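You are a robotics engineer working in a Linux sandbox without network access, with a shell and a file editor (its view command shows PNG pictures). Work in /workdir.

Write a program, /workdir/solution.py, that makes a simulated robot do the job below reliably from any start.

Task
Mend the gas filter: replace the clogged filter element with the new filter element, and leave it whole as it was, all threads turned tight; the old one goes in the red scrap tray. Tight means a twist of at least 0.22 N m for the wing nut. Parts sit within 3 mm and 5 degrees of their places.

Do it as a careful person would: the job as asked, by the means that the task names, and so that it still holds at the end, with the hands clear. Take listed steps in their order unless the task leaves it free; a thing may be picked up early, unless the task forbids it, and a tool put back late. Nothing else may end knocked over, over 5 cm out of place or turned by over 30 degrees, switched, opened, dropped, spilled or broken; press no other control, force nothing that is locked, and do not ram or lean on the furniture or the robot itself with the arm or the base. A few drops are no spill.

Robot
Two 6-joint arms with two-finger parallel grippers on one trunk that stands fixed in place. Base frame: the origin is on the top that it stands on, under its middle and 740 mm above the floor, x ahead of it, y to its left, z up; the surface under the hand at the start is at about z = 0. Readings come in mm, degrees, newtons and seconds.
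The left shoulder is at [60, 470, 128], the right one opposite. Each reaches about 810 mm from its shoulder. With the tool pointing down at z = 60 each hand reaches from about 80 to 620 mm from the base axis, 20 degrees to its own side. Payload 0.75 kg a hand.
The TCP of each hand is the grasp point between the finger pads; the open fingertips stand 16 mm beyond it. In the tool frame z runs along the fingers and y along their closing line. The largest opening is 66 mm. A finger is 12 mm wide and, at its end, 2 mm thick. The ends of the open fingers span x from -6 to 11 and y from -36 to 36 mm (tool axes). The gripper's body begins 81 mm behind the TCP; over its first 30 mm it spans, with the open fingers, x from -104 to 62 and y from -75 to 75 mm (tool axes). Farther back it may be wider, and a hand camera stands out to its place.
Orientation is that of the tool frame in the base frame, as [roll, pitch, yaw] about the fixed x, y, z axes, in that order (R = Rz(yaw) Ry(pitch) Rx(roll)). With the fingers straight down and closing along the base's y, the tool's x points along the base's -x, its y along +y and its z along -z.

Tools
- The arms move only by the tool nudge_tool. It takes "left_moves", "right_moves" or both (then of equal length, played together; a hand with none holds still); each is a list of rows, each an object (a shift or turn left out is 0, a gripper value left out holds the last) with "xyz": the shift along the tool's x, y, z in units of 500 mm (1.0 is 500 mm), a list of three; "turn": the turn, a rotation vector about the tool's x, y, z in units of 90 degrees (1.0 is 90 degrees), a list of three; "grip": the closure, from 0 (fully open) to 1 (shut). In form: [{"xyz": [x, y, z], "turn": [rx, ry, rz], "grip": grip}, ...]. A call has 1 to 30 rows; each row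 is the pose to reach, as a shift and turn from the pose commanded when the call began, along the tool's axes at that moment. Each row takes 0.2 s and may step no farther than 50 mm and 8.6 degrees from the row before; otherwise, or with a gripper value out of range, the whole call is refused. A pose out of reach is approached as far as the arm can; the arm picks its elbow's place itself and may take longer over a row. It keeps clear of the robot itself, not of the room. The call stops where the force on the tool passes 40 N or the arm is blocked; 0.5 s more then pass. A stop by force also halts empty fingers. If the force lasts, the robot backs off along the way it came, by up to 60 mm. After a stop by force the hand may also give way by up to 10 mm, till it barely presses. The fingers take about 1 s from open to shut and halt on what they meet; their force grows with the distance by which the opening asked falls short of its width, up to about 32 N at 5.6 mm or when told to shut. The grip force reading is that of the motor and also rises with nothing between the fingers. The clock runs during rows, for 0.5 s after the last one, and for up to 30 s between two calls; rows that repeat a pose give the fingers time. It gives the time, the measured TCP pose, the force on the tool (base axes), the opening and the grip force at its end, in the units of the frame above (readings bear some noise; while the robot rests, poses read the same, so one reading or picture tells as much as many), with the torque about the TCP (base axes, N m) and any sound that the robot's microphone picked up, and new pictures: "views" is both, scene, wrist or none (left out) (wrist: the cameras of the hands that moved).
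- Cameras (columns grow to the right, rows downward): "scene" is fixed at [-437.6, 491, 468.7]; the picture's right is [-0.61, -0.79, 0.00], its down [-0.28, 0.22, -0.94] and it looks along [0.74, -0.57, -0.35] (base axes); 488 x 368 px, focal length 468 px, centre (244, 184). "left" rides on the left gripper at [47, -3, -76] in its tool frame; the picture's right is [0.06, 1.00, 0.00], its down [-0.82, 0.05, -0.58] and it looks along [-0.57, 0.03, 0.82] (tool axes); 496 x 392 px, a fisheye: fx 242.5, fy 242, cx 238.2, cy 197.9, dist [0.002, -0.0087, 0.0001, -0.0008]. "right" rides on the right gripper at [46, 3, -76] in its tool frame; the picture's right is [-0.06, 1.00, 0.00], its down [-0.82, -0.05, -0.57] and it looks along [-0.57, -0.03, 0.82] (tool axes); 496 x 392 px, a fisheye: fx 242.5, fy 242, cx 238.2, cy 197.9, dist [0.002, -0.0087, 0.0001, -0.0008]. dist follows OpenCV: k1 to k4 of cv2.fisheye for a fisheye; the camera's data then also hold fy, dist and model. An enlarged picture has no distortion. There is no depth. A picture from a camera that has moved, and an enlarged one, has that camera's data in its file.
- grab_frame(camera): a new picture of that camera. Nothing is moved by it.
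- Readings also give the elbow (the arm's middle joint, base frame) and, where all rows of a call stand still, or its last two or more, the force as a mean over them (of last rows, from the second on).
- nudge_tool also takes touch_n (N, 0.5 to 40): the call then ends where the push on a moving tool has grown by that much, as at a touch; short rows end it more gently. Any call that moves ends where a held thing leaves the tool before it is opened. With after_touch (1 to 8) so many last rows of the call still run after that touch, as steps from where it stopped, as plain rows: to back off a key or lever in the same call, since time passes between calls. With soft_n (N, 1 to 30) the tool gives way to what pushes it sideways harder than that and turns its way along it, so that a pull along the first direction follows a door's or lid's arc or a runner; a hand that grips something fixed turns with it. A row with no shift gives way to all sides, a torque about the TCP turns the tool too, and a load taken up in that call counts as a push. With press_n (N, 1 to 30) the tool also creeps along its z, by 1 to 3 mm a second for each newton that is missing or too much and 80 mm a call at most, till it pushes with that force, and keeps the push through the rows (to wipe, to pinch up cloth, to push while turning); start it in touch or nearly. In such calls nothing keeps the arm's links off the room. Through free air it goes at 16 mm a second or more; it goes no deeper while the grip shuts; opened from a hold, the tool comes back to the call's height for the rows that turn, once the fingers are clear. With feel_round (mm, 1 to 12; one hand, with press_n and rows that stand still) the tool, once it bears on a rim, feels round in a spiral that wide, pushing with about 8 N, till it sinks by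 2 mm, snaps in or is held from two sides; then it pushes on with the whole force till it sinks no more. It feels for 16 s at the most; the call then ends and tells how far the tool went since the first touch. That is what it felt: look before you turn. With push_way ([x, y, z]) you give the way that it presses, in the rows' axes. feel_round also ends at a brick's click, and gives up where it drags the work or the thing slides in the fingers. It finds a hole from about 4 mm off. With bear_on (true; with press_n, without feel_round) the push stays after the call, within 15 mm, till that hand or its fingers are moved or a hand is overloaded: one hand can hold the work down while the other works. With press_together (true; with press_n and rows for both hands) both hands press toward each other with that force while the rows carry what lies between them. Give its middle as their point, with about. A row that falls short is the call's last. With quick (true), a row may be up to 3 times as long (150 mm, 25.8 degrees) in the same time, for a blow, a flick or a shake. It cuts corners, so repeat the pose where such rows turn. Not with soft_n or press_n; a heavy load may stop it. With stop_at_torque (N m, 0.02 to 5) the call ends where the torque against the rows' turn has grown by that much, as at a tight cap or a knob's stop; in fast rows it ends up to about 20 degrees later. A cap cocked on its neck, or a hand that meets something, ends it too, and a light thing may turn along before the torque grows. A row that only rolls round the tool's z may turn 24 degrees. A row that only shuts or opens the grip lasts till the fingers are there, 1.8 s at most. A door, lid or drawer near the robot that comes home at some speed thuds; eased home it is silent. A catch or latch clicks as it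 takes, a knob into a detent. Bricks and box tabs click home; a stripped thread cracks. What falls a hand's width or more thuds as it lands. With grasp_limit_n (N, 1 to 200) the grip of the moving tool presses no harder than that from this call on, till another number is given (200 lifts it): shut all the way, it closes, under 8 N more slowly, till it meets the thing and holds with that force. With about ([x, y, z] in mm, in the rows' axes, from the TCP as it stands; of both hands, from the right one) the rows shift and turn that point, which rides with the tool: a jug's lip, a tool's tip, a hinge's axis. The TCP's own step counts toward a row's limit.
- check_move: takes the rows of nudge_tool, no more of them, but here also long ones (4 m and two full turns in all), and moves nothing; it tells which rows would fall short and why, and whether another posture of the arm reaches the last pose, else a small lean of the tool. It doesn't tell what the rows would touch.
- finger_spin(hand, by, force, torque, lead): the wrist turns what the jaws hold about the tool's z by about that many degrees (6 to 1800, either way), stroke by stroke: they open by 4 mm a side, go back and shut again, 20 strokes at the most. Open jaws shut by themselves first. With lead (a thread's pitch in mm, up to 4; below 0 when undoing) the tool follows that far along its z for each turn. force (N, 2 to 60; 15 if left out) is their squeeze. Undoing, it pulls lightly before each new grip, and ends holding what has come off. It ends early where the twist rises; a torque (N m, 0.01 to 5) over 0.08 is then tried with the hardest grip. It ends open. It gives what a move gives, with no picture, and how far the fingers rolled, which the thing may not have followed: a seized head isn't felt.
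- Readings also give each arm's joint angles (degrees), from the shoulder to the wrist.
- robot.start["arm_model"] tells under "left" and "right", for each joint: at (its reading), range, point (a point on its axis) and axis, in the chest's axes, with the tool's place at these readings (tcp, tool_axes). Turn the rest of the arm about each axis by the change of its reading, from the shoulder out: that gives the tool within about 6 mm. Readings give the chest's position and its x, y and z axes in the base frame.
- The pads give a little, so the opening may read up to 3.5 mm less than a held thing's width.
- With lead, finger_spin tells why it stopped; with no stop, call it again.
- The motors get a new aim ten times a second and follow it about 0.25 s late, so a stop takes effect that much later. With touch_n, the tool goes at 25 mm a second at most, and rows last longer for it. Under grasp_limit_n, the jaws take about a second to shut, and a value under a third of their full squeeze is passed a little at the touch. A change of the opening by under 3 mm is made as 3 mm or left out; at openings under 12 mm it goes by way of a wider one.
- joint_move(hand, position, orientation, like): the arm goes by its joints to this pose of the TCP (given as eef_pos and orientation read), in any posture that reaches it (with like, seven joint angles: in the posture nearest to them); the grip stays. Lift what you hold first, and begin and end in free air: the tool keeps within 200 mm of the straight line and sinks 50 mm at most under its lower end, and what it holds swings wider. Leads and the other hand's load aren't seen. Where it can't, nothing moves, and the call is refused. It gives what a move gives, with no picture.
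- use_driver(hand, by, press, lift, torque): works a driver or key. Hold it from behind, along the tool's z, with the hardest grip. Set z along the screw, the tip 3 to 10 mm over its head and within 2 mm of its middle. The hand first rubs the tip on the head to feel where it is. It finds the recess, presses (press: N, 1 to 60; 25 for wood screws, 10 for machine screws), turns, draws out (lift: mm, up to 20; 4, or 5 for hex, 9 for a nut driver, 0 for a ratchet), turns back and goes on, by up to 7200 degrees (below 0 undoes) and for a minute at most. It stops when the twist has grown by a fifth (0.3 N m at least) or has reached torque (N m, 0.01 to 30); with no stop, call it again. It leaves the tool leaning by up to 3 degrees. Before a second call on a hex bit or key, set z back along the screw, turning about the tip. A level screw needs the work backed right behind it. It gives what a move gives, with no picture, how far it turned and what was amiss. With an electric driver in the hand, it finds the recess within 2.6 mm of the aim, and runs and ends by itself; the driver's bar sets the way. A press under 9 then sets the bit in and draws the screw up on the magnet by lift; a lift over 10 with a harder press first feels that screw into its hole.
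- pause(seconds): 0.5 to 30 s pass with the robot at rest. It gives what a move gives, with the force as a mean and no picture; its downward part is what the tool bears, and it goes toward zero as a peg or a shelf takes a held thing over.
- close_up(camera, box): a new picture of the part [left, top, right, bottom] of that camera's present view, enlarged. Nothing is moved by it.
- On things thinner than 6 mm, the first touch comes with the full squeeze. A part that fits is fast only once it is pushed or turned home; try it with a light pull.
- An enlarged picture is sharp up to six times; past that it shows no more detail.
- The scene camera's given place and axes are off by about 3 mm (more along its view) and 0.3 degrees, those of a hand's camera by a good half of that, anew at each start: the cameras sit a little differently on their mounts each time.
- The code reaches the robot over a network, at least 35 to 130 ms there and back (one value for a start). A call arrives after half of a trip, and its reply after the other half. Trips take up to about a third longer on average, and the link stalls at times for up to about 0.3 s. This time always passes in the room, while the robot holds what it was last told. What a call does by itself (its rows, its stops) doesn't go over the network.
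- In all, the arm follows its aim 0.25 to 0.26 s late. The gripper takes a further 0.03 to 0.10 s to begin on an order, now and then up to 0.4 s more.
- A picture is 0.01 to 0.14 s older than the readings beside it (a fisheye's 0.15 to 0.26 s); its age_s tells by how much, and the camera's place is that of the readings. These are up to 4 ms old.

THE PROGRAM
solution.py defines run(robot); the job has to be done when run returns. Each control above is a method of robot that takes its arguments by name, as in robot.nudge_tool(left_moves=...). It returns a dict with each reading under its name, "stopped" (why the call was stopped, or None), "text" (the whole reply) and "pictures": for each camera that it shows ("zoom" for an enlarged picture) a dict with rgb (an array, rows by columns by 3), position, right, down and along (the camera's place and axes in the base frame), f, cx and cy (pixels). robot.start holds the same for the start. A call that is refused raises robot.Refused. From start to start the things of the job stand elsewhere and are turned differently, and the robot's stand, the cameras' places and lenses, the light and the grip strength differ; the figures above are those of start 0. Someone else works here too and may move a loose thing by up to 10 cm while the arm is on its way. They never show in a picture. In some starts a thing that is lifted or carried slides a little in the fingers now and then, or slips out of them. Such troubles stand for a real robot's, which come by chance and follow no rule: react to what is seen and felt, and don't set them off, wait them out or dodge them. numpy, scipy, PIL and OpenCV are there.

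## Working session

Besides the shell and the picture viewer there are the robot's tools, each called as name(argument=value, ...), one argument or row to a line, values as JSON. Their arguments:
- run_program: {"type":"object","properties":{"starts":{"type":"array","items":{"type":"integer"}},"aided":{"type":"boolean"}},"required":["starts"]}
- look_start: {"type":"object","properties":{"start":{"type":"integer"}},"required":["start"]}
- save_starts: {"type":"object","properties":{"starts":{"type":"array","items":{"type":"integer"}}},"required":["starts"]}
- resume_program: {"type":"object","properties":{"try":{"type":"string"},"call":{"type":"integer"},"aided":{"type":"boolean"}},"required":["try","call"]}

Start 0 reads:
clock: 0.0
left_eef_pos: [264.9, 115.5, 292.0]
left_orientation: [179.3, -0.4, 179.7]
left_wrist_force: [-0.6, -0.1, -0.2]
left_ft_torque: [0.02, -0.02, -0.01]
left_gripper_width: 66.0
left_gripper_force: 0.0
left_joint angles: [60.0, 12.8, 0.0, 60.9, 0.0, 107.1, 59.7]
left_elbow: [122.0, 361.8, 407.2]
right_eef_pos: [321.0, -146.8, 271.1]
right_orientation: [-179.3, -0.5, -179.8]
right_wrist_force: [0.4, 0.5, -0.6]
right_ft_torque: [0.02, 0.0, 0.05]
right_gripper_width: 66.0
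right_gripper_force: 0.2
right_joint angles: [51.1, 13.0, 0.0, 64.7, 0.0, 103.2, 50.8]
right_elbow: [139.0, -371.9, 407.1]
chest position: [-0.1, 0.0, 128.0]
chest axes: [[1.0, -0.0002, 0.0], [0.0002, 1.0, 0.0], [0.0, 0.0, 1.0]]
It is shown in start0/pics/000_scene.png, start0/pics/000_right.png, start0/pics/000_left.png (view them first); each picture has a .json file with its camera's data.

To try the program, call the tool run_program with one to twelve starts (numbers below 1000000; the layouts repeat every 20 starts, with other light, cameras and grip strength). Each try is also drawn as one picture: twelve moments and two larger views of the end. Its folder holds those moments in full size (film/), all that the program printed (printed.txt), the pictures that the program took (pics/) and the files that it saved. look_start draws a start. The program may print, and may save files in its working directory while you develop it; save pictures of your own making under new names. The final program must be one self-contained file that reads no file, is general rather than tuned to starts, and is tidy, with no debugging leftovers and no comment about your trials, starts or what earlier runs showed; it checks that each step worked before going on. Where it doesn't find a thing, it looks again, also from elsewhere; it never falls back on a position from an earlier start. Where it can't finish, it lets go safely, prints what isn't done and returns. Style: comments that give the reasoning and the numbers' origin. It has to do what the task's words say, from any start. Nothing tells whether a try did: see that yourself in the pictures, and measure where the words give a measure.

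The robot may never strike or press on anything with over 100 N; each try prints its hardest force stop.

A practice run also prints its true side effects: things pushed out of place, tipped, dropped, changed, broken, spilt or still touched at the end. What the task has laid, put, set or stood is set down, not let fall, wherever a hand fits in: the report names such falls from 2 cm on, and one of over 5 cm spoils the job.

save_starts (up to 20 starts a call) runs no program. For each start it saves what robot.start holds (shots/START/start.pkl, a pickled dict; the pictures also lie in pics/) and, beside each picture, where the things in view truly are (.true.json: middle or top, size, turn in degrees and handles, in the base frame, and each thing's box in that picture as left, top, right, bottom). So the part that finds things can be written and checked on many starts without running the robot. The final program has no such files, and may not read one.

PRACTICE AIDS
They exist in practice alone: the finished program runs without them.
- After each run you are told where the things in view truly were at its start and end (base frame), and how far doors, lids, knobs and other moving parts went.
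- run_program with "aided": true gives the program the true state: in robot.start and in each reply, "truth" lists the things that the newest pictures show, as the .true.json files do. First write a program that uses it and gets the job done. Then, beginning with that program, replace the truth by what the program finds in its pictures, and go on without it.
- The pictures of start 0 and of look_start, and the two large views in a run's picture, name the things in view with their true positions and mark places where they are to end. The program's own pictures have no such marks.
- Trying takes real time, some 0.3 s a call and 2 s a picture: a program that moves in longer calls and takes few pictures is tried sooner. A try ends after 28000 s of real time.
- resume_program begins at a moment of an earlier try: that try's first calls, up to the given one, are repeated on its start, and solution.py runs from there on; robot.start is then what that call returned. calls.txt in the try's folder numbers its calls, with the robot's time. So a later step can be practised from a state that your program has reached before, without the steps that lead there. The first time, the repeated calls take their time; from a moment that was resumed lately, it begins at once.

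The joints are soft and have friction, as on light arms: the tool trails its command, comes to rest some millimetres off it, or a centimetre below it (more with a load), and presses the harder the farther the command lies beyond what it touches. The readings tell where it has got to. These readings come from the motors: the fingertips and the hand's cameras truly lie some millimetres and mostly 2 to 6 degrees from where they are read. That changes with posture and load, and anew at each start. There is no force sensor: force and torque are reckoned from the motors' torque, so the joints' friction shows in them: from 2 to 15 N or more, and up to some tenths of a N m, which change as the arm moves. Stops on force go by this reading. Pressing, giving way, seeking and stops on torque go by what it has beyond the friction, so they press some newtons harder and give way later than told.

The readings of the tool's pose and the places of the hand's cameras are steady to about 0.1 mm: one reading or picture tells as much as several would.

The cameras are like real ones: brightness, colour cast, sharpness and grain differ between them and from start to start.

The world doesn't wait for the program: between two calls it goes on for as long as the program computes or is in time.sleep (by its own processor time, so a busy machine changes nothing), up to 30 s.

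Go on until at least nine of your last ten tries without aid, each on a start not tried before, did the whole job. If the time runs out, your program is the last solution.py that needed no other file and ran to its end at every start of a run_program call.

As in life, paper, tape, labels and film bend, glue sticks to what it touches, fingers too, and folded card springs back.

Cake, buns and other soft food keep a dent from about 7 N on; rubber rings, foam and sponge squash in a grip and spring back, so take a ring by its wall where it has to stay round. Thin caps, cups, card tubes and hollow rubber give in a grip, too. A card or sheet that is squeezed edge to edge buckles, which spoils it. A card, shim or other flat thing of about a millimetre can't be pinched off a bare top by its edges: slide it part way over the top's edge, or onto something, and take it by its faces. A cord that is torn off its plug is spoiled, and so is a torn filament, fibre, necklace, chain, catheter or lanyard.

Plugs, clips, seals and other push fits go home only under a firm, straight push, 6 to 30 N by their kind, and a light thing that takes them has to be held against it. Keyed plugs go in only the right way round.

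```bash
cd /workdir; ls -laR . | head -50; cat start0/pics/*.json; nproc; python3 -V
```

```text
.:
total 16
drwxr-xr-x  4 agent agent 4096 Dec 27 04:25 .
drwxr-xr-x 22 root  root  4096 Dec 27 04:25 ..
drwxr-xr-x  2 agent agent 4096 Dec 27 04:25 pics
drwxr-xr-x  3 agent agent 4096 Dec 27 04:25 start0

./pics:
total 8
drwxr-xr-x 2 agent agent 4096 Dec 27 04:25 .
drwxr-xr-x 4 agent agent 4096 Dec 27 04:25 ..

./start0:
total 12
drwxr-xr-x 3 agent agent 4096 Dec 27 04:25 .
drwxr-xr-x 4 agent agent 4096 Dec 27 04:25 ..
drwxr-xr-x 2 agent agent 4096 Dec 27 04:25 pics

./start0/pics:
total 776
drwxr-xr-x 2 agent agent   4096 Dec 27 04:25 .
drwxr-xr-x 3 agent agent   4096 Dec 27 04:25 ..
-rw-r--r-- 1 agent agent    270 Jan  1  1970 000_left.json
-rw-r--r-- 1 agent agent 252915 Jan  1  1970 000_left.png
-rw-r--r-- 1 agent agent    274 Jan  1  1970 000_right.json
-rw-r--r-- 1 agent agent 238233 Jan  1  1970 000_right.png
-rw-r--r-- 1 agent agent    197 Jan  1  1970 000_scene.json
-rw-r--r-- 1 agent agent 275085 Jan  1  1970 000_scene.png
{"position": [219.1, 111.6, 369.0], "right": [-0.0554, 0.9984, 0.0113], "down": [0.8209, 0.039, 0.5696], "along": [0.5684, 0.0408, -0.8218], "f": 242.5, "cx": 238.2, "cy": 197.9, "fy": 242.0, "dist": [0.002, -0.0087, 0.0001, -0.0008], "model": "fisheye", "age_s": 0.181}{"position": [275.3, -142.5, 348.2], "right": [0.0555, 0.9984, -0.0138], "down": [0.8223, -0.0379, 0.5678], "along": [0.5664, -0.0429, -0.8231], "f": 242.5, "cx": 238.2, "cy": 197.9, "fy": 242.0, "dist": [0.002, -0.0087, 0.0001, -0.0008], "model": "fisheye", "age_s": 0.203}{"position": [-437.6, 491.0, 468.7], "right": [-0.6077, -0.7941, 0.0], "down": [-0.2815, 0.2154, -0.9351], "along": [0.7426, -0.5683, -0.3545], "f": 468.0, "cx": 244.0, "cy": 184.0, "age_s": 0.108}2
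Python 3.13.15
```

View /workdir/start0/pics/000_scene.png

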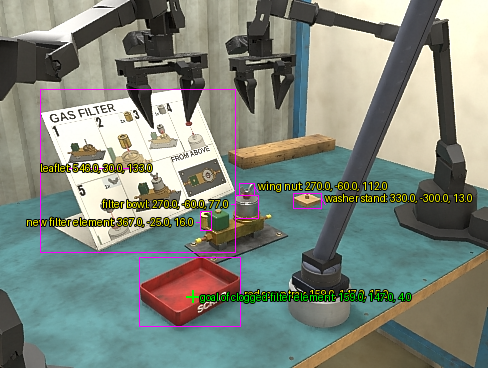

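View /workdir/start0/pics/000_right.png

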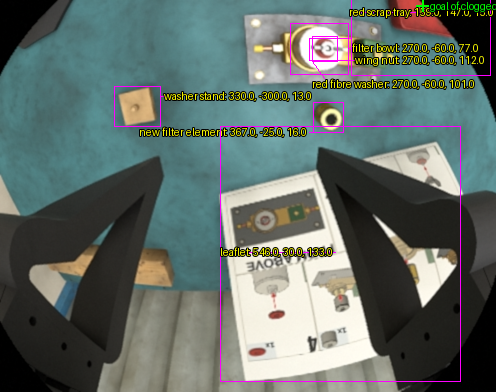

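View /workdir/start0/pics/000_left.png

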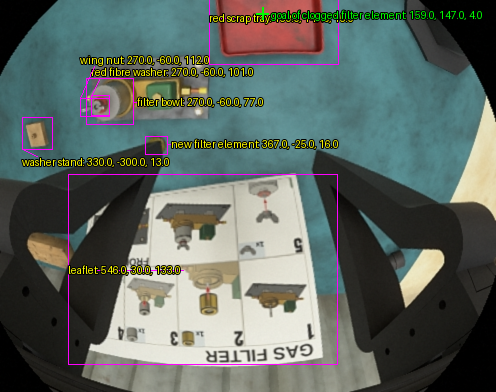

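save_starts(
  starts=[0,1,2,3,4,5,6,7,8,9,10,11,12,13,14,15,16,17,18,19],
)

```text
shots/0: start.pkl, pics/000_scene.true.json, pics/000_right.true.json, pics/000_left.true.json
shots/1: start.pkl, pics/000_scene.true.json, pics/000_right.true.json, pics/000_left.true.json
shots/2: start.pkl, pics/000_scene.true.json, pics/000_right.true.json, pics/000_left.true.json
shots/3: start.pkl, pics/000_scene.true.json, pics/000_right.true.json, pics/000_left.true.json
shots/4: start.pkl, pics/000_scene.true.json, pics/000_right.true.json, pics/000_left.true.json
shots/5: start.pkl, pics/000_scene.true.json, pics/000_right.true.json, pics/000_left.true.json
shots/6: start.pkl, pics/000_scene.true.json, pics/000_right.true.json, pics/000_left.true.json
shots/7: start.pkl, pics/000_scene.true.json, pics/000_right.true.json, pics/000_left.true.json
shots/8: start.pkl, pics/000_scene.true.json, pics/000_right.true.json, pics/000_left.true.json
shots/9: start.pkl, pics/000_scene.true.json, pics/000_right.true.json, pics/000_left.true.json
shots/10: start.pkl, pics/000_scene.true.json, pics/000_right.true.json, pics/000_left.true.json
shots/11: start.pkl, pics/000_scene.true.json, pics/000_right.true.json, pics/000_left.true.json
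shots/12: start.pkl, pics/000_scene.true.json, pics/000_right.true.json, pics/000_left.true.json
shots/13: start.pkl, pics/000_scene.true.json, pics/000_right.true.json, pics/000_left.true.json
shots/14: start.pkl, pics/000_scene.true.json, pics/000_right.true.json, pics/000_left.true.json
shots/15: start.pkl, pics/000_scene.true.json, pics/000_right.true.json, pics/000_left.true.json
shots/16: start.pkl, pics/000_scene.true.json, pics/000_right.true.json, pics/000_left.true.json
shots/17: start.pkl, pics/000_scene.true.json, pics/000_right.true.json, pics/000_left.true.json
shots/18: start.pkl, pics/000_scene.true.json, pics/000_right.true.json, pics/000_left.true.json
shots/19: start.pkl, pics/000_scene.true.json, pics/000_right.true.json, pics/000_left.true.json
```

```bash
cd /workdir; cat > solution.py <<'EOF'
import numpy as np
from PIL import Image
def run(robot):
    print({k:v for k,v in robot.start.items() if k not in('pictures',)})
    for i,(cam,box) in enumerate([('scene',[30,80,250,260]),('scene',[40,90,150,180]),('scene',[130,90,240,180]),('scene',[40,165,150,255]),('scene',[130,150,240,240]),
        ('scene',[190,170,300,265]),('scene',[215,175,275,235]),('scene',[280,180,335,220]),
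        ('left',[90,170,340,370]),('left',[70,60,220,160]),('right',[240,0,390,140]),('right',[290,20,350,80]),('right',[100,75,175,135]),('right',[215,140,460,385])]):
        r=robot.close_up(camera=cam,box=box)
        p=r['pictures']['zoom']
        print(i,p['rgb'].shape,{k:v for k,v in p.items() if k!='rgb'})
    print(r['text'])
    print(r.keys())
EOF
```

```text
(no output)
```

run_program(
  starts=[0],
  aided=true,
)

```text
start 0: the program ran to its end; ended at 1 s after 14 calls; force stops 0; side effects: none; picture: runs/002_start0/film.png
truly, at the start (base frame, mm): new filter element middle [367.0, -25.0, 16.0], turned 37.0 degrees; filter bowl middle [270.0, -60.0, 77.0], turned -90.0 degrees; red fibre washer middle [270.0, -60.0, 101.0], turned -90.0 degrees; wing nut middle [270.0, -60.0, 112.0], turned -90.0 degrees; scrap top [159.0, 147.0, 4.0], turned -82.0 degrees; red scrap tray middle [159.0, 147.0, 15.0], turned -82.0 degrees; washer stand middle [330.0, -300.0, 13.0], turned -90.0 degrees; leaflet middle [546.0, 30.0, 133.0], turned -78.0 degrees
truly, at the end (base frame, mm): new filter element middle [367.0, -25.0, 16.0], turned 37.0 degrees; filter bowl middle [270.0, -60.0, 77.0], turned -90.0 degrees; red fibre washer middle [270.0, -60.0, 101.0], turned -90.0 degrees; wing nut middle [270.0, -60.0, 112.0], turned -90.0 degrees; scrap top [159.0, 147.0, 4.0], turned -82.0 degrees; red scrap tray middle [159.0, 147.0, 15.0], turned -82.0 degrees; washer stand middle [330.0, -300.0, 13.0], turned -90.0 degrees; leaflet middle [546.0, 30.0, 133.0], turned -78.0 degrees
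 -0.9351]), 'along': array([ 0.7426, -0.5683, -0.3545]), 'f': 1913.6, 'cx': 485.2, 'cy': 139.0, 'age_s': 0.058}
5 (368, 488, 3) {'position': array([-437.6,  491. ,  468.7]), 'right': array([-0.6077, -0.7941,  0.    ]), 'down': array([-0.2815,  0.2154, -0.9351]), 'along': array([ 0.7426, -0.5683, -0.3545]), 'f': 1812.9, 'cx': 240.1, 'cy': 54.2, 'age_s': 0.051}
6 (368, 488, 3) {'position': array([-437.6,  491. ,  468.7]), 'right': array([-0.6077, -0.7941,  0.    ]), 'down': array([-0.2815,  0.2154, -0.9351]), 'along': array([ 0.7426, -0.5683, -0.3545]), 'f': 2870.4, 'cx': 237.9, 'cy': 55.2, 'age_s': 0.054}
7 (368, 488, 3) {'position': array([-437.6,  491. ,  468.7]), 'right': array([-0.6077, -0.7941,  0.    ]), 'down': array([-0.2815,  0.2154, -0.9351]), 'along': array([ 0.7426, -0.5683, -0.3545]), 'f': 4152.4, 'cx': -319.4, 'cy': 42.0, 'age_s': 0.057}
8 (496, 496, 3) {'position': array([219.1, 111.7, 369.1]), 'right': array([-0.0556,  0.9984,  0.0113]), 'down': array([0.8209, 0.0392, 0.5697]), 'along': array([ 0.5684,  0.0409, -0.8218]), 'f': 341.6, 'cx': 306.6, 'cy': 92.1, 'age_s': 0.2}
9 (496, 496, 3) {'position': array([219.1, 111.7, 369.1]), 'right': array([-0.0556,  0.9984,  0.0113]), 'down': array([0.8209, 0.0392, 0.5697]), 'along': array([ 0.5684,  0.0409, -0.8218]), 'f': 550.1, 'cx': 537.5, 'cy': 512.2, 'age_s': 0.193}
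10 (496, 496, 3) {'position': array([ 275.3, -142.4,  348.2]), 'right': array([ 0.0553,  0.9984, -0.0139]), 'down': array([ 0.8223, -0.0377,  0.5677]), 'along': array([ 0.5663, -0.0428, -0.8231]), 'f': 448.3, 'cx': 14.4, 'cy': 605.3, 'age_s': 0.195}
11 (496, 496, 3) {'position': array([ 275.3, -142.4,  348.2]), 'right': array([ 0.0553,  0.9984, -0.0139]), 'down': array([ 0.8223, -0.0377,  0.5677]), 'along': array([ 0.5663, -0.0428, -0.8231]), 'f': 1062.5, 'cx': -213.1, 'cy': 1068.9, 'age_s': 0.198}
12 (496, 496, 3) {'position': array([ 275.3, -142.4,  348.2]), 'right': array([ 0.0553,  0.9984, -0.0139]), 'down': array([ 0.8223, -0.0377,  0.5677]), 'along': array([ 0.5663, -0.0428, -0.8231]), 'f': 1118.3, 'cx': 801.1, 'cy': 757.2, 'age_s': 0.191}
13 (496, 496, 3) {'position': array([ 275.3, -142.4,  348.2]), 'right': array([ 0.0553,  0.9984, -0.0139]), 'down': array([ 0.8223, -0.0377,  0.5677]), 'along': array([ 0.5663, -0.0428, -0.8231]), 'f': 198.5, 'cx': 70.2, 'cy': 70.2, 'age_s': 0.204}
0.82 times; it has an f, cx and cy of its own
dict_keys(['stopped', 'text', '0.82 times; it has an f, cx and cy of its own', 'truth', 'pictures'])
```

```bash
cd /workdir; ls -R runs | head -60; head -c 6000 runs/002_start0/printed.txt; cat shots/0/pics/*scene.true.json
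```

```text
runs:
002_start0

runs/002_start0:
calls.txt
film
film.png
pics
printed.txt
solution.py

runs/002_start0/film:
00_0s.png
01_0s.png
02_0s.png
03_0s.png
04_0s.png
05_0s.png
06_1s.png
07_1s.png
08_1s.png
09_1s.png
10_1s.png
11_1s.png

runs/002_start0/pics:
000_left.json
000_left.png
000_right.json
000_right.png
000_scene.json
000_scene.png
001_zoom.json
001_zoom.png
002_zoom.json
002_zoom.png
003_zoom.json
003_zoom.png
004_zoom.json
004_zoom.png
005_zoom.json
005_zoom.png
006_zoom.json
006_zoom.png
007_zoom.json
007_zoom.png
008_zoom.json
008_zoom.png
009_zoom.json
009_zoom.png
010_zoom.json
010_zoom.png
011_zoom.json
011_zoom.png
012_zoom.json
012_zoom.png
013_zoom.json
013_zoom.png
014_zoom.json
014_zoom.png
{'stopped': None, 'text': 'clock: 0.0\nleft_eef_pos: [264.9, 115.5, 292.0]\nleft_orientation: [179.3, -0.4, 179.7]\nleft_wrist_force: [-0.6, -0.1, -0.2]\nleft_ft_torque: [0.02, -0.02, -0.01]\nleft_gripper_width: 66.0\nleft_gripper_force: 0.0\nleft_joint angles: [60.0, 12.8, 0.0, 60.9, 0.0, 107.1, 59.7]\nleft_elbow: [122.0, 361.8, 407.2]\nright_eef_pos: [321.0, -146.8, 271.1]\nright_orientation: [-179.3, -0.5, -179.8]\nright_wrist_force: [0.4, 0.5, -0.6]\nright_ft_torque: [0.02, 0.0, 0.05]\nright_gripper_width: 66.0\nright_gripper_force: 0.2\nright_joint angles: [51.1, 13.0, 0.0, 64.7, 0.0, 103.2, 50.8]\nright_elbow: [139.0, -371.9, 407.1]\nchest position: [-0.1, 0.0, 128.0]\nchest axes: [[1.0, -0.0002, 0.0], [0.0002, 1.0, 0.0], [0.0, 0.0, 1.0]]', 'clock': 0.0, 'left_eef_pos': [264.9, 115.5, 292.0], 'left_orientation': [179.3, -0.4, 179.7], 'left_wrist_force': [-0.6, -0.1, -0.2], 'left_ft_torque': [0.02, -0.02, -0.01], 'left_gripper_width': 66.0, 'left_gripper_force': 0.0, 'left_joint angles': [60.0, 12.8, 0.0, 60.9, 0.0, 107.1, 59.7], 'left_elbow': [122.0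, 361.8, 407.2], 'right_eef_pos': [321.0, -146.8, 271.1], 'right_orientation': [-179.3, -0.5, -179.8], 'right_wrist_force': [0.4, 0.5, -0.6], 'right_ft_torque': [0.02, 0.0, 0.05], 'right_gripper_width': 66.0, 'right_gripper_force': 0.2, 'right_joint angles': [51.1, 13.0, 0.0, 64.7, 0.0, 103.2, 50.8], 'right_elbow': [139.0, -371.9, 407.1], 'chest position': [-0.1, 0.0, 128.0], 'chest axes': [[1.0, -0.0002, 0.0], [0.0002, 1.0, 0.0], [0.0, 0.0, 1.0]], 'truth': [{'name': 'new filter element', 'centre': [367.0, -25.0, 16.0], 'size': [34.0, 34.0, 32.0], 'yaw': 37.0, 'tilt': 0, 'foot_top_z': [0.0, 32.0]}, {'name': 'filter bowl', 'centre': [270.0, -60.0, 77.0], 'size': [48.0, 48.0, 46.0], 'yaw': -90.0, 'tilt': 0, 'foot_top_z': [54.0, 100.0]}, {'name': 'red fibre washer', 'centre': [270.0, -60.0, 101.0], 'size': [22.0, 22.0, 3.0], 'yaw': -90.0, 'tilt': 0, 'foot_top_z': [100.0, 103.0]}, {'name': 'wing nut', 'centre': [270.0, -60.0, 112.0], 'size': [36.0, 15.0, 19.0], 'yaw': -90.0, 'tilt': 0, 'foot_top_z': [103.0, 122.0]}, {'name': 'scrap', 'top': [159.0, 147.0, 4.0], 'size': [134.0, 104.0], 'yaw': -82.0}, {'name': 'red scrap tray', 'centre': [159.0, 147.0, 15.0], 'size': [140.0, 110.0, 30.0], 'yaw': -82.0, 'tilt': 0, 'foot_top_z': [0.0, 30.0]}, {'name': 'washer stand', 'centre': [330.0, -300.0, 13.0], 'size': [50.0, 50.0, 25.0], 'yaw': -90.0, 'tilt': 0, 'foot_top_z': [0.0, 25.0]}, {'name': 'leaflet', 'centre': [546.0, 30.0, 133.0], 'size': [420.0, 193.0, 265.0], 'yaw': -78.0, 'tilt': 0, 'foot_top_z': [0.0, 265.0]}], 'arm_model': {'left': {'at': [59.99, 12.75, 0.0, 60.94, 0.02, 107.13, 59.68], 'range': [[-175.0, 175.0], [-104.0, 70.0], [0.0, 0.0], [2.0, 178.0], [-175.0, 175.0], [-105.0, 126.0], [-175.0, 175.0]], 'point': [[60.0, 470.0, -48.0], [60.0, 470.0, 0.0], [60.0, 470.0, 0.0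], [122.2, 362.4, 279.5], [218.2, 196.1, 335.7], [266.2, 113.0, 363.7], [265.4, 114.3, 259.0]], 'axis': [[0.0, 0.0, -1.0], [0.866, 0.5001, 0.0], [0.0, 0.0, 0.0], [0.866, 0.5001, 0.0], [-0.48, 0.8311, -0.2808], [0.866, 0.5, -0.0003], [0.0075, -0.0123, 0.9999]], 'slides': [False, False, False, False, False, False, False], 'tcp': [264.7, 115.5, 164.0], 'tool_axes': [[-1.0, 0.0047, 0.0067], [0.0048, 0.9999, 0.0123], [-0.0067, 0.0123, -0.9999]]}, 'right': {'at': [51.11, 12.99, 0.0, 64.7, 0.0, 103.21, 50.83], 'range': [[-175.0, 175.0], [-104.0, 70.0], [0.0, 0.0], [2.0, 178.0], [-175.0, 175.0], [-105.0, 126.0], [-175.0, 175.0]], 'point': [[60.0, -470.0, -48.0], [60.0, -470.0, 0.0], [60.0, -470.0, 0.0], [138.8, -372.4, 279.0], [261.4, -220.3, 321.6], [322.8, -144.2, 343.0], [321.7, -145.5, 238.2]], 'axis': [[0.0, 0.0, 1.0], [-0.7784, 0.6278, 0.0], [0.0, 0.0, 0.0], [-0.7784, 0.6278, 0.0], [0.6134, 0.7605, 0.2133], [-0.7784, 0.6278, 0.0], [-0.0099, -0.0122, -0.9999]], 'slides': [False, False, False, False, False, False, False], 'tcp': [320.9, -146.7, 143.2], 'tool_axes': [[-1.0, -0.0041, 0.0091], [-0.0042, 0.9999, -0.0122], [-0.0091, -0.0122, -0.9999]]}}}
0 (368, 488, 3) {'position': array([-437.6,  491. ,  468.7]), 'right': array([-0.6077, -0.7941,  0.    ]), 'down': array([-0.2815,  0.2154, -0.9351]), 'along': array([ 0.7426, -0.5683, -0.3545]), 'f': 956.8, 'cx': 456.6, 'cy': 212.6, 'age_s': 0.092}
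1 (368, 488, 3) {'position': array([-437.6,  491. ,  468.7]), 'right': array([-0.6077, -0.7941,  0.    ]), 'down': array([-0.2815,  0.2154, -0.9351]), 'along': array([ 0.7426, -0.5683, -0.3545]), 'f': 1913.6, 'cx': 853.2, 'cy': 384.4, 'age_s': 0.048}
2 (368, 488, 3) {'position': array([-437.6,  491. ,  468.7]), 'right': array([-0.6077, -0.7941,  0.    ]), 'down': array([-0.2815,  0.2154, -0.9351]), 'along': array([ 0.7426, -0.5683, -0.3545]), 'f': 1913.6, 'cx': 485.2, 'cy': 384.4, 'age_s': 0.061}
3 (368, 488, 3) {'position': array([-437.6,  491. ,  468.7]), 'right': array([-0.6077, -0.7941,  0.    ]), 'down': array([-0.2815,  0.2154, -0.9351]), 'along': array([ 0.7426, -0.5683, -0.3545]), 'f': 1913.6, 'cx': 853.2, 'cy': 77.7, 'age_s': 0.055}
4 (368, 488, 3) {'position': array([-437.6,  491. ,  468.7]), 'right': array([-0.6077, -0.7941,  0.    ]), 'down': array([-0.2815,  0.2154, -0.9351]), 'along': array([ 0.7426, -0.5683, -0.3545]), 'f': 1913.6, 'cx': 485.2, 'cy': 139.0, 'age_s': 0.058}
5 (368, 488, 3) {'position': array([-437.6,  491. ,  468.7]), 'right': array([-0.6077, -0.7941,  0.    ]), 'down': array([-0.2815,  0.2154, -0.9351]), 'along': array([ 0.7426, -0.5683, -0.3545]), 'f': 1812.9, 'cx': 240.1, 'cy': 54.2, 'age_s': 0.051}
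6 (368, 488, 3) {'position': array([-437.6,  491. ,  468.7]), 'right': array([-0.6077, -0.7941,  0.    ]), 'down': array([-0.2815,  0.2154, -0.9351]), 'along': array([ 0.7426, -0.5683, -0.3545]), 'f': 2870.4, 'cx': 237.9, 'cy': 55.2, 'age_s': 0.054}
7 (368, 488, 3) {'position': array([-437.6,  491. ,  468.7]), 'right': array([-0.6077, -0.7941,  0.    ]), 'down': array([-0.2815,  0.2154, -0.9351]), 'along': array([ 0.7426, -0.5683, -0.3545]), 'f': 4152.4, 'cx{"time_s": 0.0, "things": [{"name": "new filter element", "centre": [367.0, -25.0, 16.0], "size": [34.0, 34.0, 32.0], "yaw": 37.0, "tilt": 0, "foot_top_z": [0.0, 32.0], "box": [200, 211, 211, 230]}, {"name": "filter bowl", "centre": [270.0, -60.0, 77.0], "size": [48.0, 48.0, 46.0], "yaw": -90.0, "tilt": 0, "foot_top_z": [54.0, 100.0], "box": [235, 195, 258, 218]}, {"name": "red fibre washer", "centre": [270.0, -60.0, 101.0], "size": [22.0, 22.0, 3.0], "yaw": -90.0, "tilt": 0, "foot_top_z": [100.0, 103.0]}, {"name": "wing nut", "centre": [270.0, -60.0, 112.0], "size": [36.0, 15.0, 19.0], "yaw": -90.0, "tilt": 0, "foot_top_z": [103.0, 122.0], "box": [239, 183, 254, 195]}, {"name": "scrap", "top": [159.0, 147.0, 4.0], "size": [134.0, 104.0], "yaw": -82.0}, {"name": "red scrap tray", "centre": [159.0, 147.0, 15.0], "size": [140.0, 110.0, 30.0], "yaw": -82.0, "tilt": 0, "foot_top_z": [0.0, 30.0], "box": [139, 257, 240, 326]}, {"name": "washer stand", "centre": [330.0, -300.0, 13.0], "size": [50.0, 50.0, 25.0], "yaw": -90.0, "tilt": 0, "foot_top_z": [0.0, 25.0], "box": [293, 193, 321, 208]}, {"name": "leaflet", "centre": [546.0, 30.0, 133.0], "size": [420.0, 193.0, 265.0], "yaw": -78.0, "tilt": 0, "foot_top_z": [0.0, 265.0], "box": [40, 89, 235, 252]}]}
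```

```bash
cd /workdir; cat > mont.py <<'EOF'
import sys
from PIL import Image, ImageDraw
def mont(files,out,cols=3,scale=1.0,label=True):
    ims=[Image.open(f).convert('RGB') for f in files]
    ims=[i.resize((int(i.width*scale),int(i.height*scale)),Image.LANCZOS) for i in ims]
    w=max(i.width for i in ims);h=max(i.height for i in ims)
    rows=(len(ims)+cols-1)//cols
    M=Image.new('RGB',(w*cols,h*rows))
    d=ImageDraw.Draw(M)
    for k,i in enumerate(ims):
        M.paste(i,((k%cols)*w,(k//cols)*h))
        if label: d.text(((k%cols)*w+3,(k//cols)*h+3),'/'.join(files[k].split('/')[-3:]).replace('pics/',''),fill=(255,255,0))
    M.save(out)
if __name__=='__main__':
    mont(sys.argv[4:],sys.argv[1],int(sys.argv[2]),float(sys.argv[3]))
EOF
P=runs/002_start0/pics; python3 mont.py /tmp/a.png 3 1 $P/00[1-6]_zoom.png;  python3 mont.py /tmp/b.png 4 0.9 $P/00[7-9]_zoom.png $P/01?_zoom.png
```

```text
(no output)
```

View /tmp/a.png

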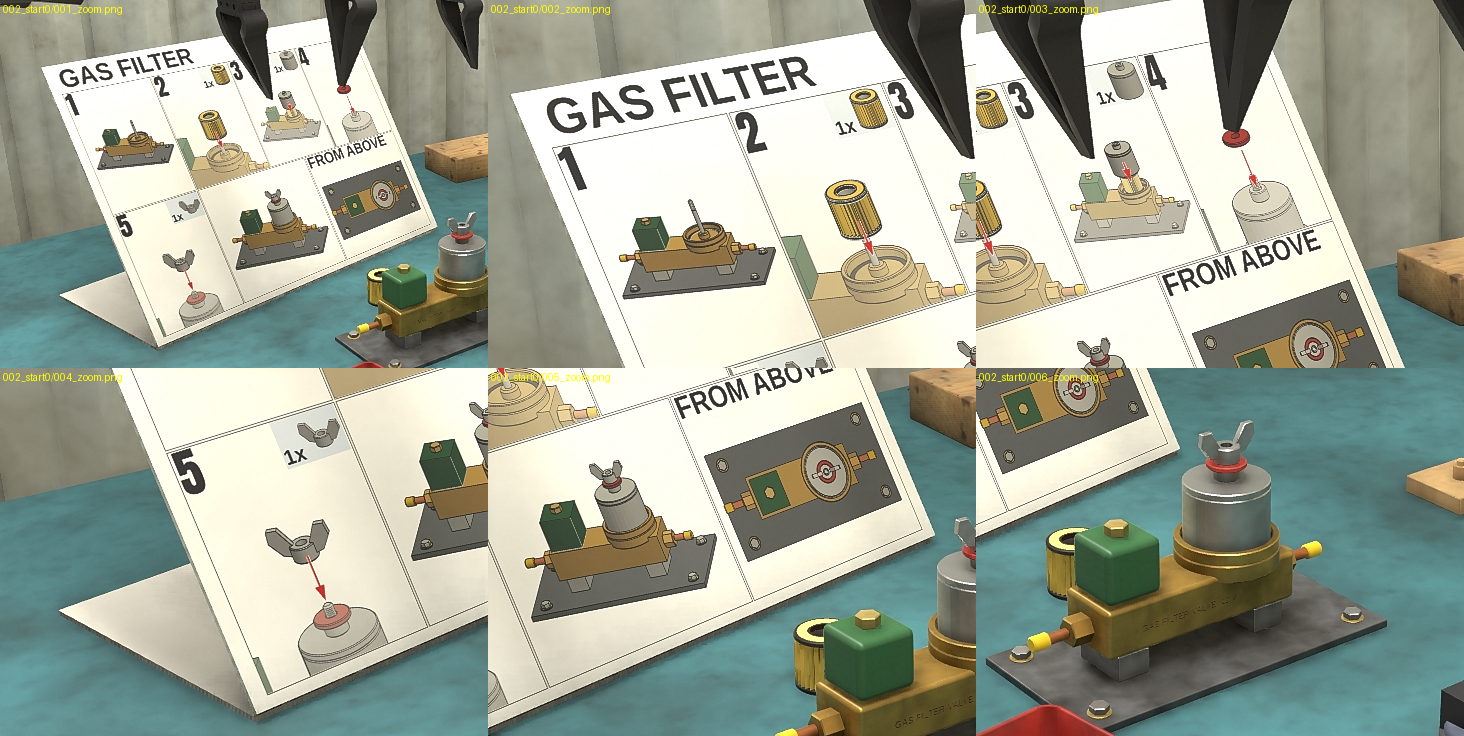

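View /tmp/b.png

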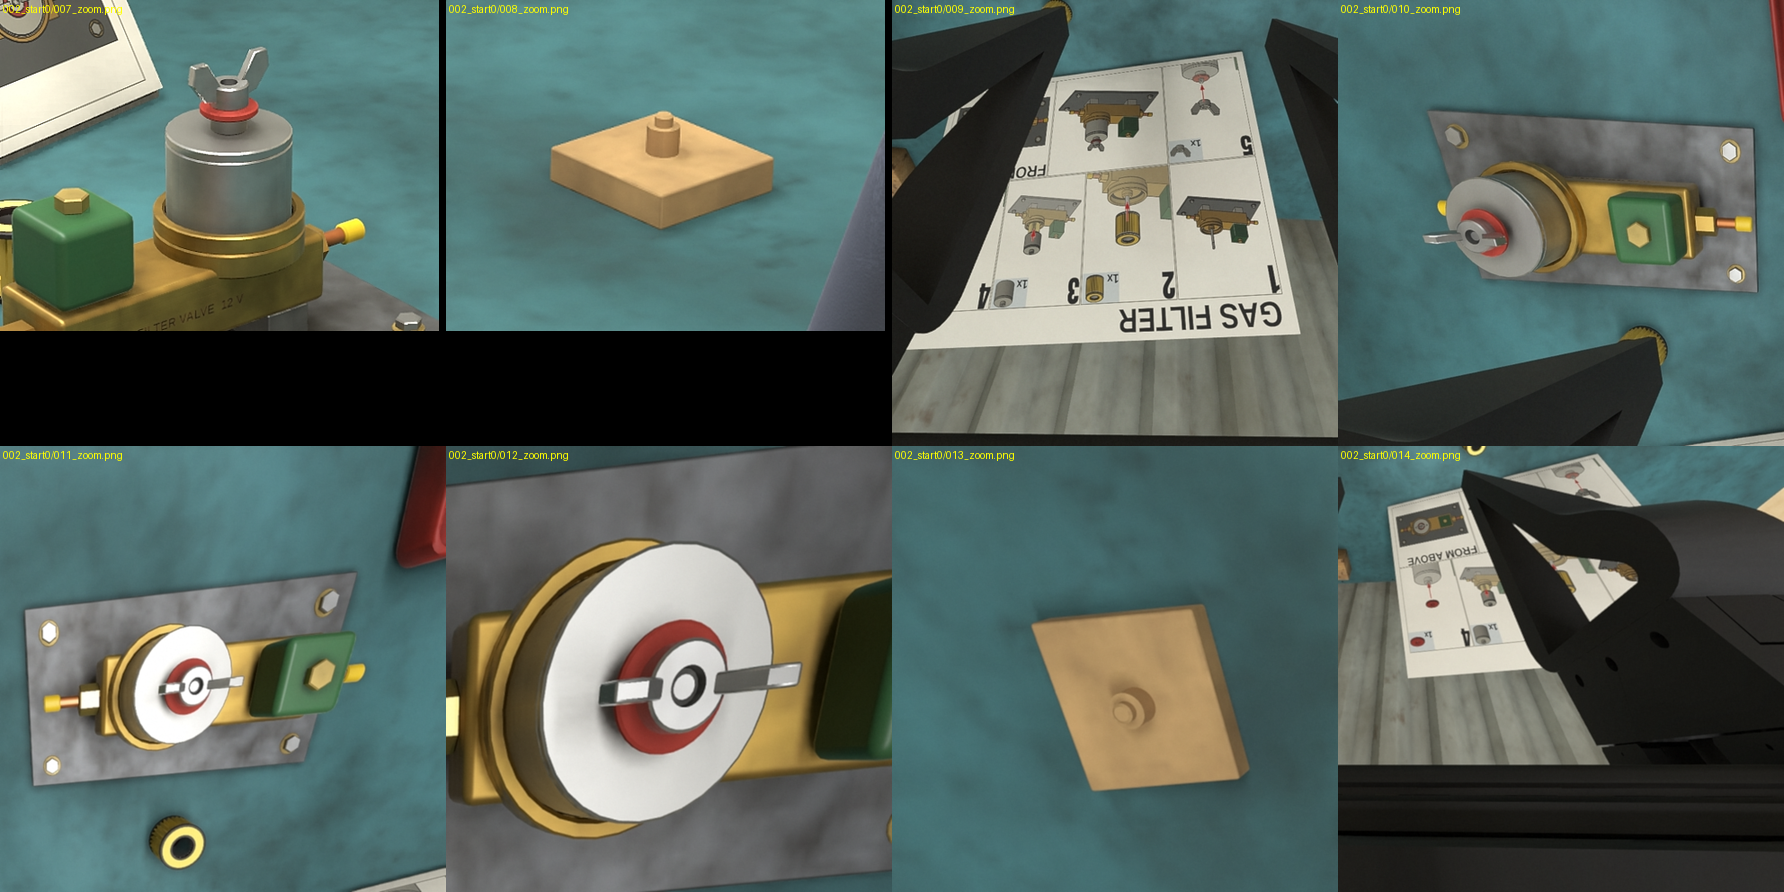

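```bash
cd /workdir; python3 - <<'EOF'
import json,pickle
for s in range(20):
    T={}
    for c in('scene','left','right'):
        for t in json.load(open(f'shots/{s}/pics/000_{c}.true.json'))['things']: T[t['name']]=t
    st=pickle.load(open(f'shots/{s}/start.pkl','rb'))
    print(s,' | '.join(f"{n[:12]} {[int(x) for x in t.get('centre',t.get('top'))]} {t['yaw']:.0f} {[int(x) for x in t['size']]}" for n,t in T.items() if n!='scrap'))
    print('    L',st['left_eef_pos'],'R',st['right_eef_pos'],'cam',st['pictures']['scene']['position'],st['pictures']['scene']['f'], st['chest position'], st['arm_model']['left']['point'][0],st['arm_model']['right']['point'][0])
EOF
python3 mont.py /tmp/a.png 4 1 $(for i in $(seq 0 11); do echo shots/$i/pics/000_scene.png; done);python3 mont.py /tmp/b.png 4 1 $(for i in $(seq 12 19); do echo shots/$i/pics/000_scene.png; done)
```

```text
0 new filter e [367, -25, 16] 37 [34, 34, 32] | filter bowl [270, -60, 77] -90 [48, 48, 46] | red fibre wa [270, -60, 101] -90 [22, 22, 3] | wing nut [270, -60, 112] -90 [36, 15, 19] | red scrap tr [159, 147, 15] -82 [140, 110, 30] | washer stand [330, -300, 13] -90 [50, 50, 25] | leaflet [546, 30, 133] -78 [420, 193, 265]
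    L [264.9, 115.5, 292.0] R [321.0, -146.8, 271.1] cam [-437.6  491.   468.7] 468.0 [-0.1, 0.0, 128.0] [60.0, 470.0, -48.0] [60.0, -470.0, -48.0]
1 new filter e [173, -227, 16] -140 [34, 34, 32] | filter bowl [170, -60, 77] -90 [48, 48, 46] | red fibre wa [170, -60, 101] -90 [22, 22, 3] | wing nut [170, -60, 112] -90 [36, 15, 19] | leaflet [421, -52, 133] -88 [420, 193, 265] | washer stand [230, -300, 13] -90 [50, 50, 25] | red scrap tr [102, 165, 15] -111 [140, 110, 30]
    L [282.3, 60.3, 270.4] R [290.3, -201.7, 272.0] cam [-194.   707.9  460.4] 417.8 [-0.1, 0.1, 128.0] [60.0, 470.0, -48.0] [60.0, -470.0, -48.0]
2 new filter e [169, -346, 16] 70 [34, 34, 32] | filter bowl [220, -160, 77] -90 [48, 48, 46] | red fibre wa [220, -160, 101] -90 [22, 22, 3] | wing nut [220, -160, 112] -90 [36, 15, 19] | washer stand [280, -400, 13] -90 [50, 50, 25] | pipe tee [611, 400, 24] -65 [125, 89, 48] | length of ti [610, -620, 19] -94 [380, 89, 38] | leaflet [511, -67, 133] -71 [420, 193, 265]
    L [397.0, 469.3, 300.1] R [355.7, -423.0, 305.0] cam [-542.3  553.1  555. ] 505.5 [0.1, -0.1, 128.1] [60.0, 470.0, -48.0] [60.0, -470.0, -48.0]
3 new filter e [308, -163, 16] -82 [34, 34, 32] | filter bowl [270, -60, 77] -90 [48, 48, 46] | red fibre wa [270, -60, 101] -90 [22, 22, 3] | wing nut [270, -60, 112] -90 [36, 15, 19] | red scrap tr [316, 162, 15] -79 [140, 110, 30] | washer stand [330, -300, 13] -90 [50, 50, 25] | leaflet [538, 60, 133] -79 [420, 193, 265]
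    L [277.2, 79.2, 270.4] R [309.8, -168.3, 271.6] cam [  41.  -705.1  328.6] 458.6 [0.0, 0.1, 128.1] [60.0, 470.0, -48.0] [60.0, -470.0, -48.0]
4 new filter e [158, -249, 16] 173 [34, 34, 32] | filter bowl [170, -110, 77] -90 [48, 48, 46] | red fibre wa [170, -110, 101] -90 [22, 22, 3] | wing nut [170, -110, 112] -90 [36, 15, 19] | washer stand [230, -350, 13] -90 [50, 50, 25] | pipe tee [561, 450, 24] -65 [125, 89, 48] | length of ti [560, -570, 19] -94 [380, 89, 38] | leaflet [361, 20, 133] -95 [420, 193, 265]
    L [396.2, 470.6, 268.3] R [324.5, -375.5, 272.9] cam [-485.8 -583.5  571.2] 505.5 [-0.0, 0.0, 127.8] [60.0, 470.0, -48.0] [60.0, -470.0, -48.0]
5 new filter e [89, -261, 16] 122 [34, 34, 32] | filter bowl [220, -60, 77] -90 [48, 48, 46] | red fibre wa [220, -60, 101] -90 [22, 22, 3] | wing nut [220, -60, 112] -90 [36, 15, 19] | leaflet [470, 65, 133] -96 [420, 193, 265] | washer stand [280, -300, 13] -90 [50, 50, 25] | red scrap tr [121, 240, 15] -107 [140, 110, 30]
    L [280.9, 63.8, 270.6] R [304.6, -178.4, 271.4] cam [-333.1 -657.6  402.4] 450.1 [-0.0, 0.1, 128.1] [60.0, 470.0, -48.0] [60.0, -470.0, -48.0]
6 new filter e [92, -67, 16] 54 [34, 34, 32] | filter bowl [220, -110, 77] -90 [48, 48, 46] | red fibre wa [220, -110, 101] -90 [22, 22, 3] | wing nut [220, -110, 112] -90 [36, 15, 19] | leaflet [483, -11, 133] -82 [420, 193, 265] | washer stand [280, -350, 13] -90 [50, 50, 25] | red scrap tr [125, 181, 15] -94 [140, 110, 30]
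    L [276.7, 81.3, 270.3] R [296.4, -192.1, 272.0] cam [-314.3  704.8  434.2] 461.6 [0.2, -0.1, 127.9] [60.0, 470.0, -48.0] [60.0, -470.0, -48.0]
7 new filter e [180, -336, 16] 58 [34, 34, 32] | filter bowl [170, -160, 77] -90 [48, 48, 46] | red fibre wa [170, -160, 101] -90 [22, 22, 3] | wing nut [170, -160, 112] -90 [36, 15, 19] | washer stand [230, -400, 13] -90 [50, 50, 25] | pipe tee [561, 400, 24] -65 [125, 89, 48] | length of ti [560, -620, 19] -94 [380, 89, 38]
    L [300.6, 469.4, 323.2] R [289.9, -448.3, 328.4] cam [-383.1  801.2  365. ] 424.2 [-0.1, -0.0, 128.0] [60.0, 470.0, -48.0] [60.0, -470.0, -48.0]
8 new filter e [323, -218, 16] -21 [34, 34, 32] | filter bowl [270, -60, 77] -90 [48, 48, 46] | red fibre wa [270, -60, 101] -90 [22, 22, 3] | wing nut [270, -60, 112] -90 [36, 15, 19] | red scrap tr [155, 174, 15] -106 [140, 110, 30] | washer stand [330, -300, 13] -90 [50, 50, 25] | leaflet [570, -78, 133] -77 [420, 193, 265]
    L [283.3, 54.0, 270.0] R [284.1, -210.9, 319.3] cam [-436.4  515.3  443.3] 448.4 [0.2, -0.0, 128.0] [60.0, 470.0, -48.0] [60.0, -470.0, -48.0]
9 new filter e [41, -159, 16] -29 [34, 34, 32] | filter bowl [220, -110, 77] -90 [48, 48, 46] | red fibre wa [220, -110, 101] -90 [22, 22, 3] | wing nut [220, -110, 112] -90 [36, 15, 19] | washer stand [280, -350, 13] -90 [50, 50, 25] | leaflet [500, -103, 133] -107 [420, 193, 265] | pipe tee [611, 450, 24] -65 [125, 89, 48]
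    L [300.1, 469.8, 312.0] R [306.5, -284.7, 315.4] cam [-385.9 -538.5  567.2] 489.7 [0.0, -0.0, 128.1] [60.0, 470.0, -48.0] [60.0, -470.0, -48.0]
10 new filter e [186, -286, 16] -115 [34, 34, 32] | filter bowl [270, -160, 77] -90 [48, 48, 46] | red fibre wa [270, -160, 101] -90 [22, 22, 3] | wing nut [270, -160, 112] -90 [36, 15, 19] | washer stand [330, -400, 13] -90 [50, 50, 25]
    L [300.7, 470.3, 320.5] R [310.5, -401.6, 324.6] cam [-581.1 -463.1  422.1] 458.2 [-0.1, -0.0, 128.0] [60.0, 470.0, -48.0] [60.0, -470.0, -48.0]
11 new filter e [72, -127, 16] 34 [34, 34, 32] | filter bowl [270, -60, 77] -90 [48, 48, 46] | red fibre wa [270, -60, 101] -90 [22, 22, 3] | wing nut [270, -60, 112] -90 [36, 15, 19] | red scrap tr [175, 186, 15] -91 [140, 110, 30] | leaflet [530, -71, 133] -84 [420, 193, 265] | washer stand [330, -300, 13] -90 [50, 50, 25]
    L [281.2, 63.0, 270.5] R [257.9, -129.5, 305.8] cam [-331.7  713.   464.6] 486.7 [0.0, 0.1, 128.0] [60.0, 470.0, -48.0] [60.0, -470.0, -48.0]
12 new filter e [264, -180, 16] 39 [34, 34, 32] | filter bowl [170, -160, 77] -90 [48, 48, 46] | red fibre wa [170, -160, 101] -90 [22, 22, 3] | wing nut [170, -160, 112] -90 [36, 15, 19] | leaflet [446, -144, 133] -103 [420, 193, 265] | washer stand [230, -400, 13] -90 [50, 50, 25] | pipe tee [561, 400, 24] -65 [125, 89, 48]
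    L [300.4, 470.5, 310.2] R [290.9, -300.7, 314.7] cam [-361.4 -628.3  388.7] 450.5 [0.1, 0.0, 128.1] [60.0, 470.0, -48.0] [60.0, -470.0, -48.0]
13 new filter e [366, -23, 16] -163 [34, 34, 32] | filter bowl [270, -60, 77] -90 [48, 48, 46] | red fibre wa [270, -60, 101] -90 [22, 22, 3] | wing nut [270, -60, 112] -90 [36, 15, 19] | red scrap tr [212, 194, 15] -123 [140, 110, 30] | leaflet [538, -78, 133] -92 [420, 193, 265] | washer stand [330, -300, 13] -90 [50, 50, 25]
    L [332.4, 118.3, 270.5] R [265.8, -111.5, 298.4] cam [-273.   679.3  411.4] 448.8 [-0.1, -0.1, 128.0] [60.0, 470.0, -48.0] [60.0, -470.0, -48.0]
14 new filter e [227, -148, 16] -49 [34, 34, 32] | filter bowl [270, 40, 77] -90 [48, 48, 46] | red fibre wa [270, 40, 101] -90 [22, 22, 3] | wing nut [270, 40, 112] -90 [36, 15, 19] | washer stand [330, -200, 13] -90 [50, 50, 25] | red scrap tr [139, 223, 15] -122 [140, 110, 30] | leaflet [568, 137, 133] -73 [420, 193, 265]
    L [326.1, 261.6, 271.6] R [278.1, -76.0, 270.5] cam [-481.7  398.3  468.1] 417.8 [0.0, 0.0, 127.9] [60.0, 470.0, -48.0] [60.0, -470.0, -48.0]
15 new filter e [145, -307, 16] -49 [34, 34, 32] | filter bowl [220, -160, 77] -90 [48, 48, 46] | red fibre wa [220, -160, 101] -90 [22, 22, 3] | wing nut [220, -160, 112] -90 [36, 15, 19] | washer stand [280, -400, 13] -90 [50, 50, 25] | leaflet [517, -107, 133] -81 [420, 193, 265] | pipe tee [611, 400, 24] -65 [125, 89, 48]
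    L [300.9, 469.9, 324.8] R [278.9, -311.4, 348.6] cam [  64.7 -820.7  523.4] 440.9 [0.1, 0.0, 128.1] [60.0, 470.0, -48.0] [60.0, -470.0, -48.0]
16 new filter e [224, -190, 16] -145 [34, 34, 32] | filter bowl [270, -60, 77] -90 [48, 48, 46] | red fibre wa [270, -60, 101] -90 [22, 22, 3] | wing nut [270, -60, 112] -90 [36, 15, 19] | washer stand [330, -300, 13] -90 [50, 50, 25] | red scrap tr [169, 193, 15] -117 [140, 110, 30] | leaflet [521, -48, 133] -99 [420, 193, 265]
    L [277.8, 78.0, 270.8] R [297.7, -192.0, 271.8] cam [-633.5 -682.7  570. ] 505.5 [0.1, -0.1, 127.9] [60.0, 470.0, -48.0] [60.0, -470.0, -48.0]
17 new filter e [107, -307, 16] 17 [34, 34, 32] | filter bowl [270, -160, 77] -90 [48, 48, 46] | red fibre wa [270, -160, 101] -90 [22, 22, 3] | wing nut [270, -160, 112] -90 [36, 15, 19] | leaflet [456, -126, 133] -87 [420, 193, 265] | washer stand [330, -400, 13] -90 [50, 50, 25]
    L [300.6, 469.9, 324.6] R [290.5, -301.3, 350.8] cam [-390.7 -608.7  564.7] 471.2 [0.0, -0.0, 128.0] [60.0, 470.0, -48.0] [60.0, -470.0, -48.0]
18 new filter e [321, -61, 16] -103 [34, 34, 32] | filter bowl [220, -110, 77] -90 [48, 48, 46] | red fibre wa [220, -110, 101] -90 [22, 22, 3] | wing nut [220, -110, 112] -90 [36, 15, 19] | leaflet [518, -42, 133] -108 [420, 193, 265] | washer stand [280, -350, 13] -90 [50, 50, 25] | red scrap tr [117, 151, 15] -60 [140, 110, 30]
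    L [285.7, 38.9, 269.7] R [309.8, -169.0, 271.1] cam [-239.6 -597.8  532.4] 505.5 [-0.1, 0.1, 127.8] [60.0, 470.0, -48.0] [60.0, -470.0, -48.0]
19 new filter e [211, -302, 16] 105 [34, 34, 32] | filter bowl [220, -160, 77] -90 [48, 48, 46] | red fibre wa [220, -160, 101] -90 [22, 22, 3] | wing nut [220, -160, 112] -90 [36, 15, 19] | washer stand [280, -400, 13] -90 [50, 50, 25] | pipe tee [611, 400, 24] -65 [125, 89, 48] | leaflet [533, -38, 133] -70 [420, 193, 265]
    L [396.5, 470.9, 266.6] R [292.2, -366.7, 272.8] cam [-548.7  510.9  521.9] 497.5 [-0.1, -0.1, 128.2] [60.0, 470.0, -48.0] [60.0, -470.0, -48.0]
```

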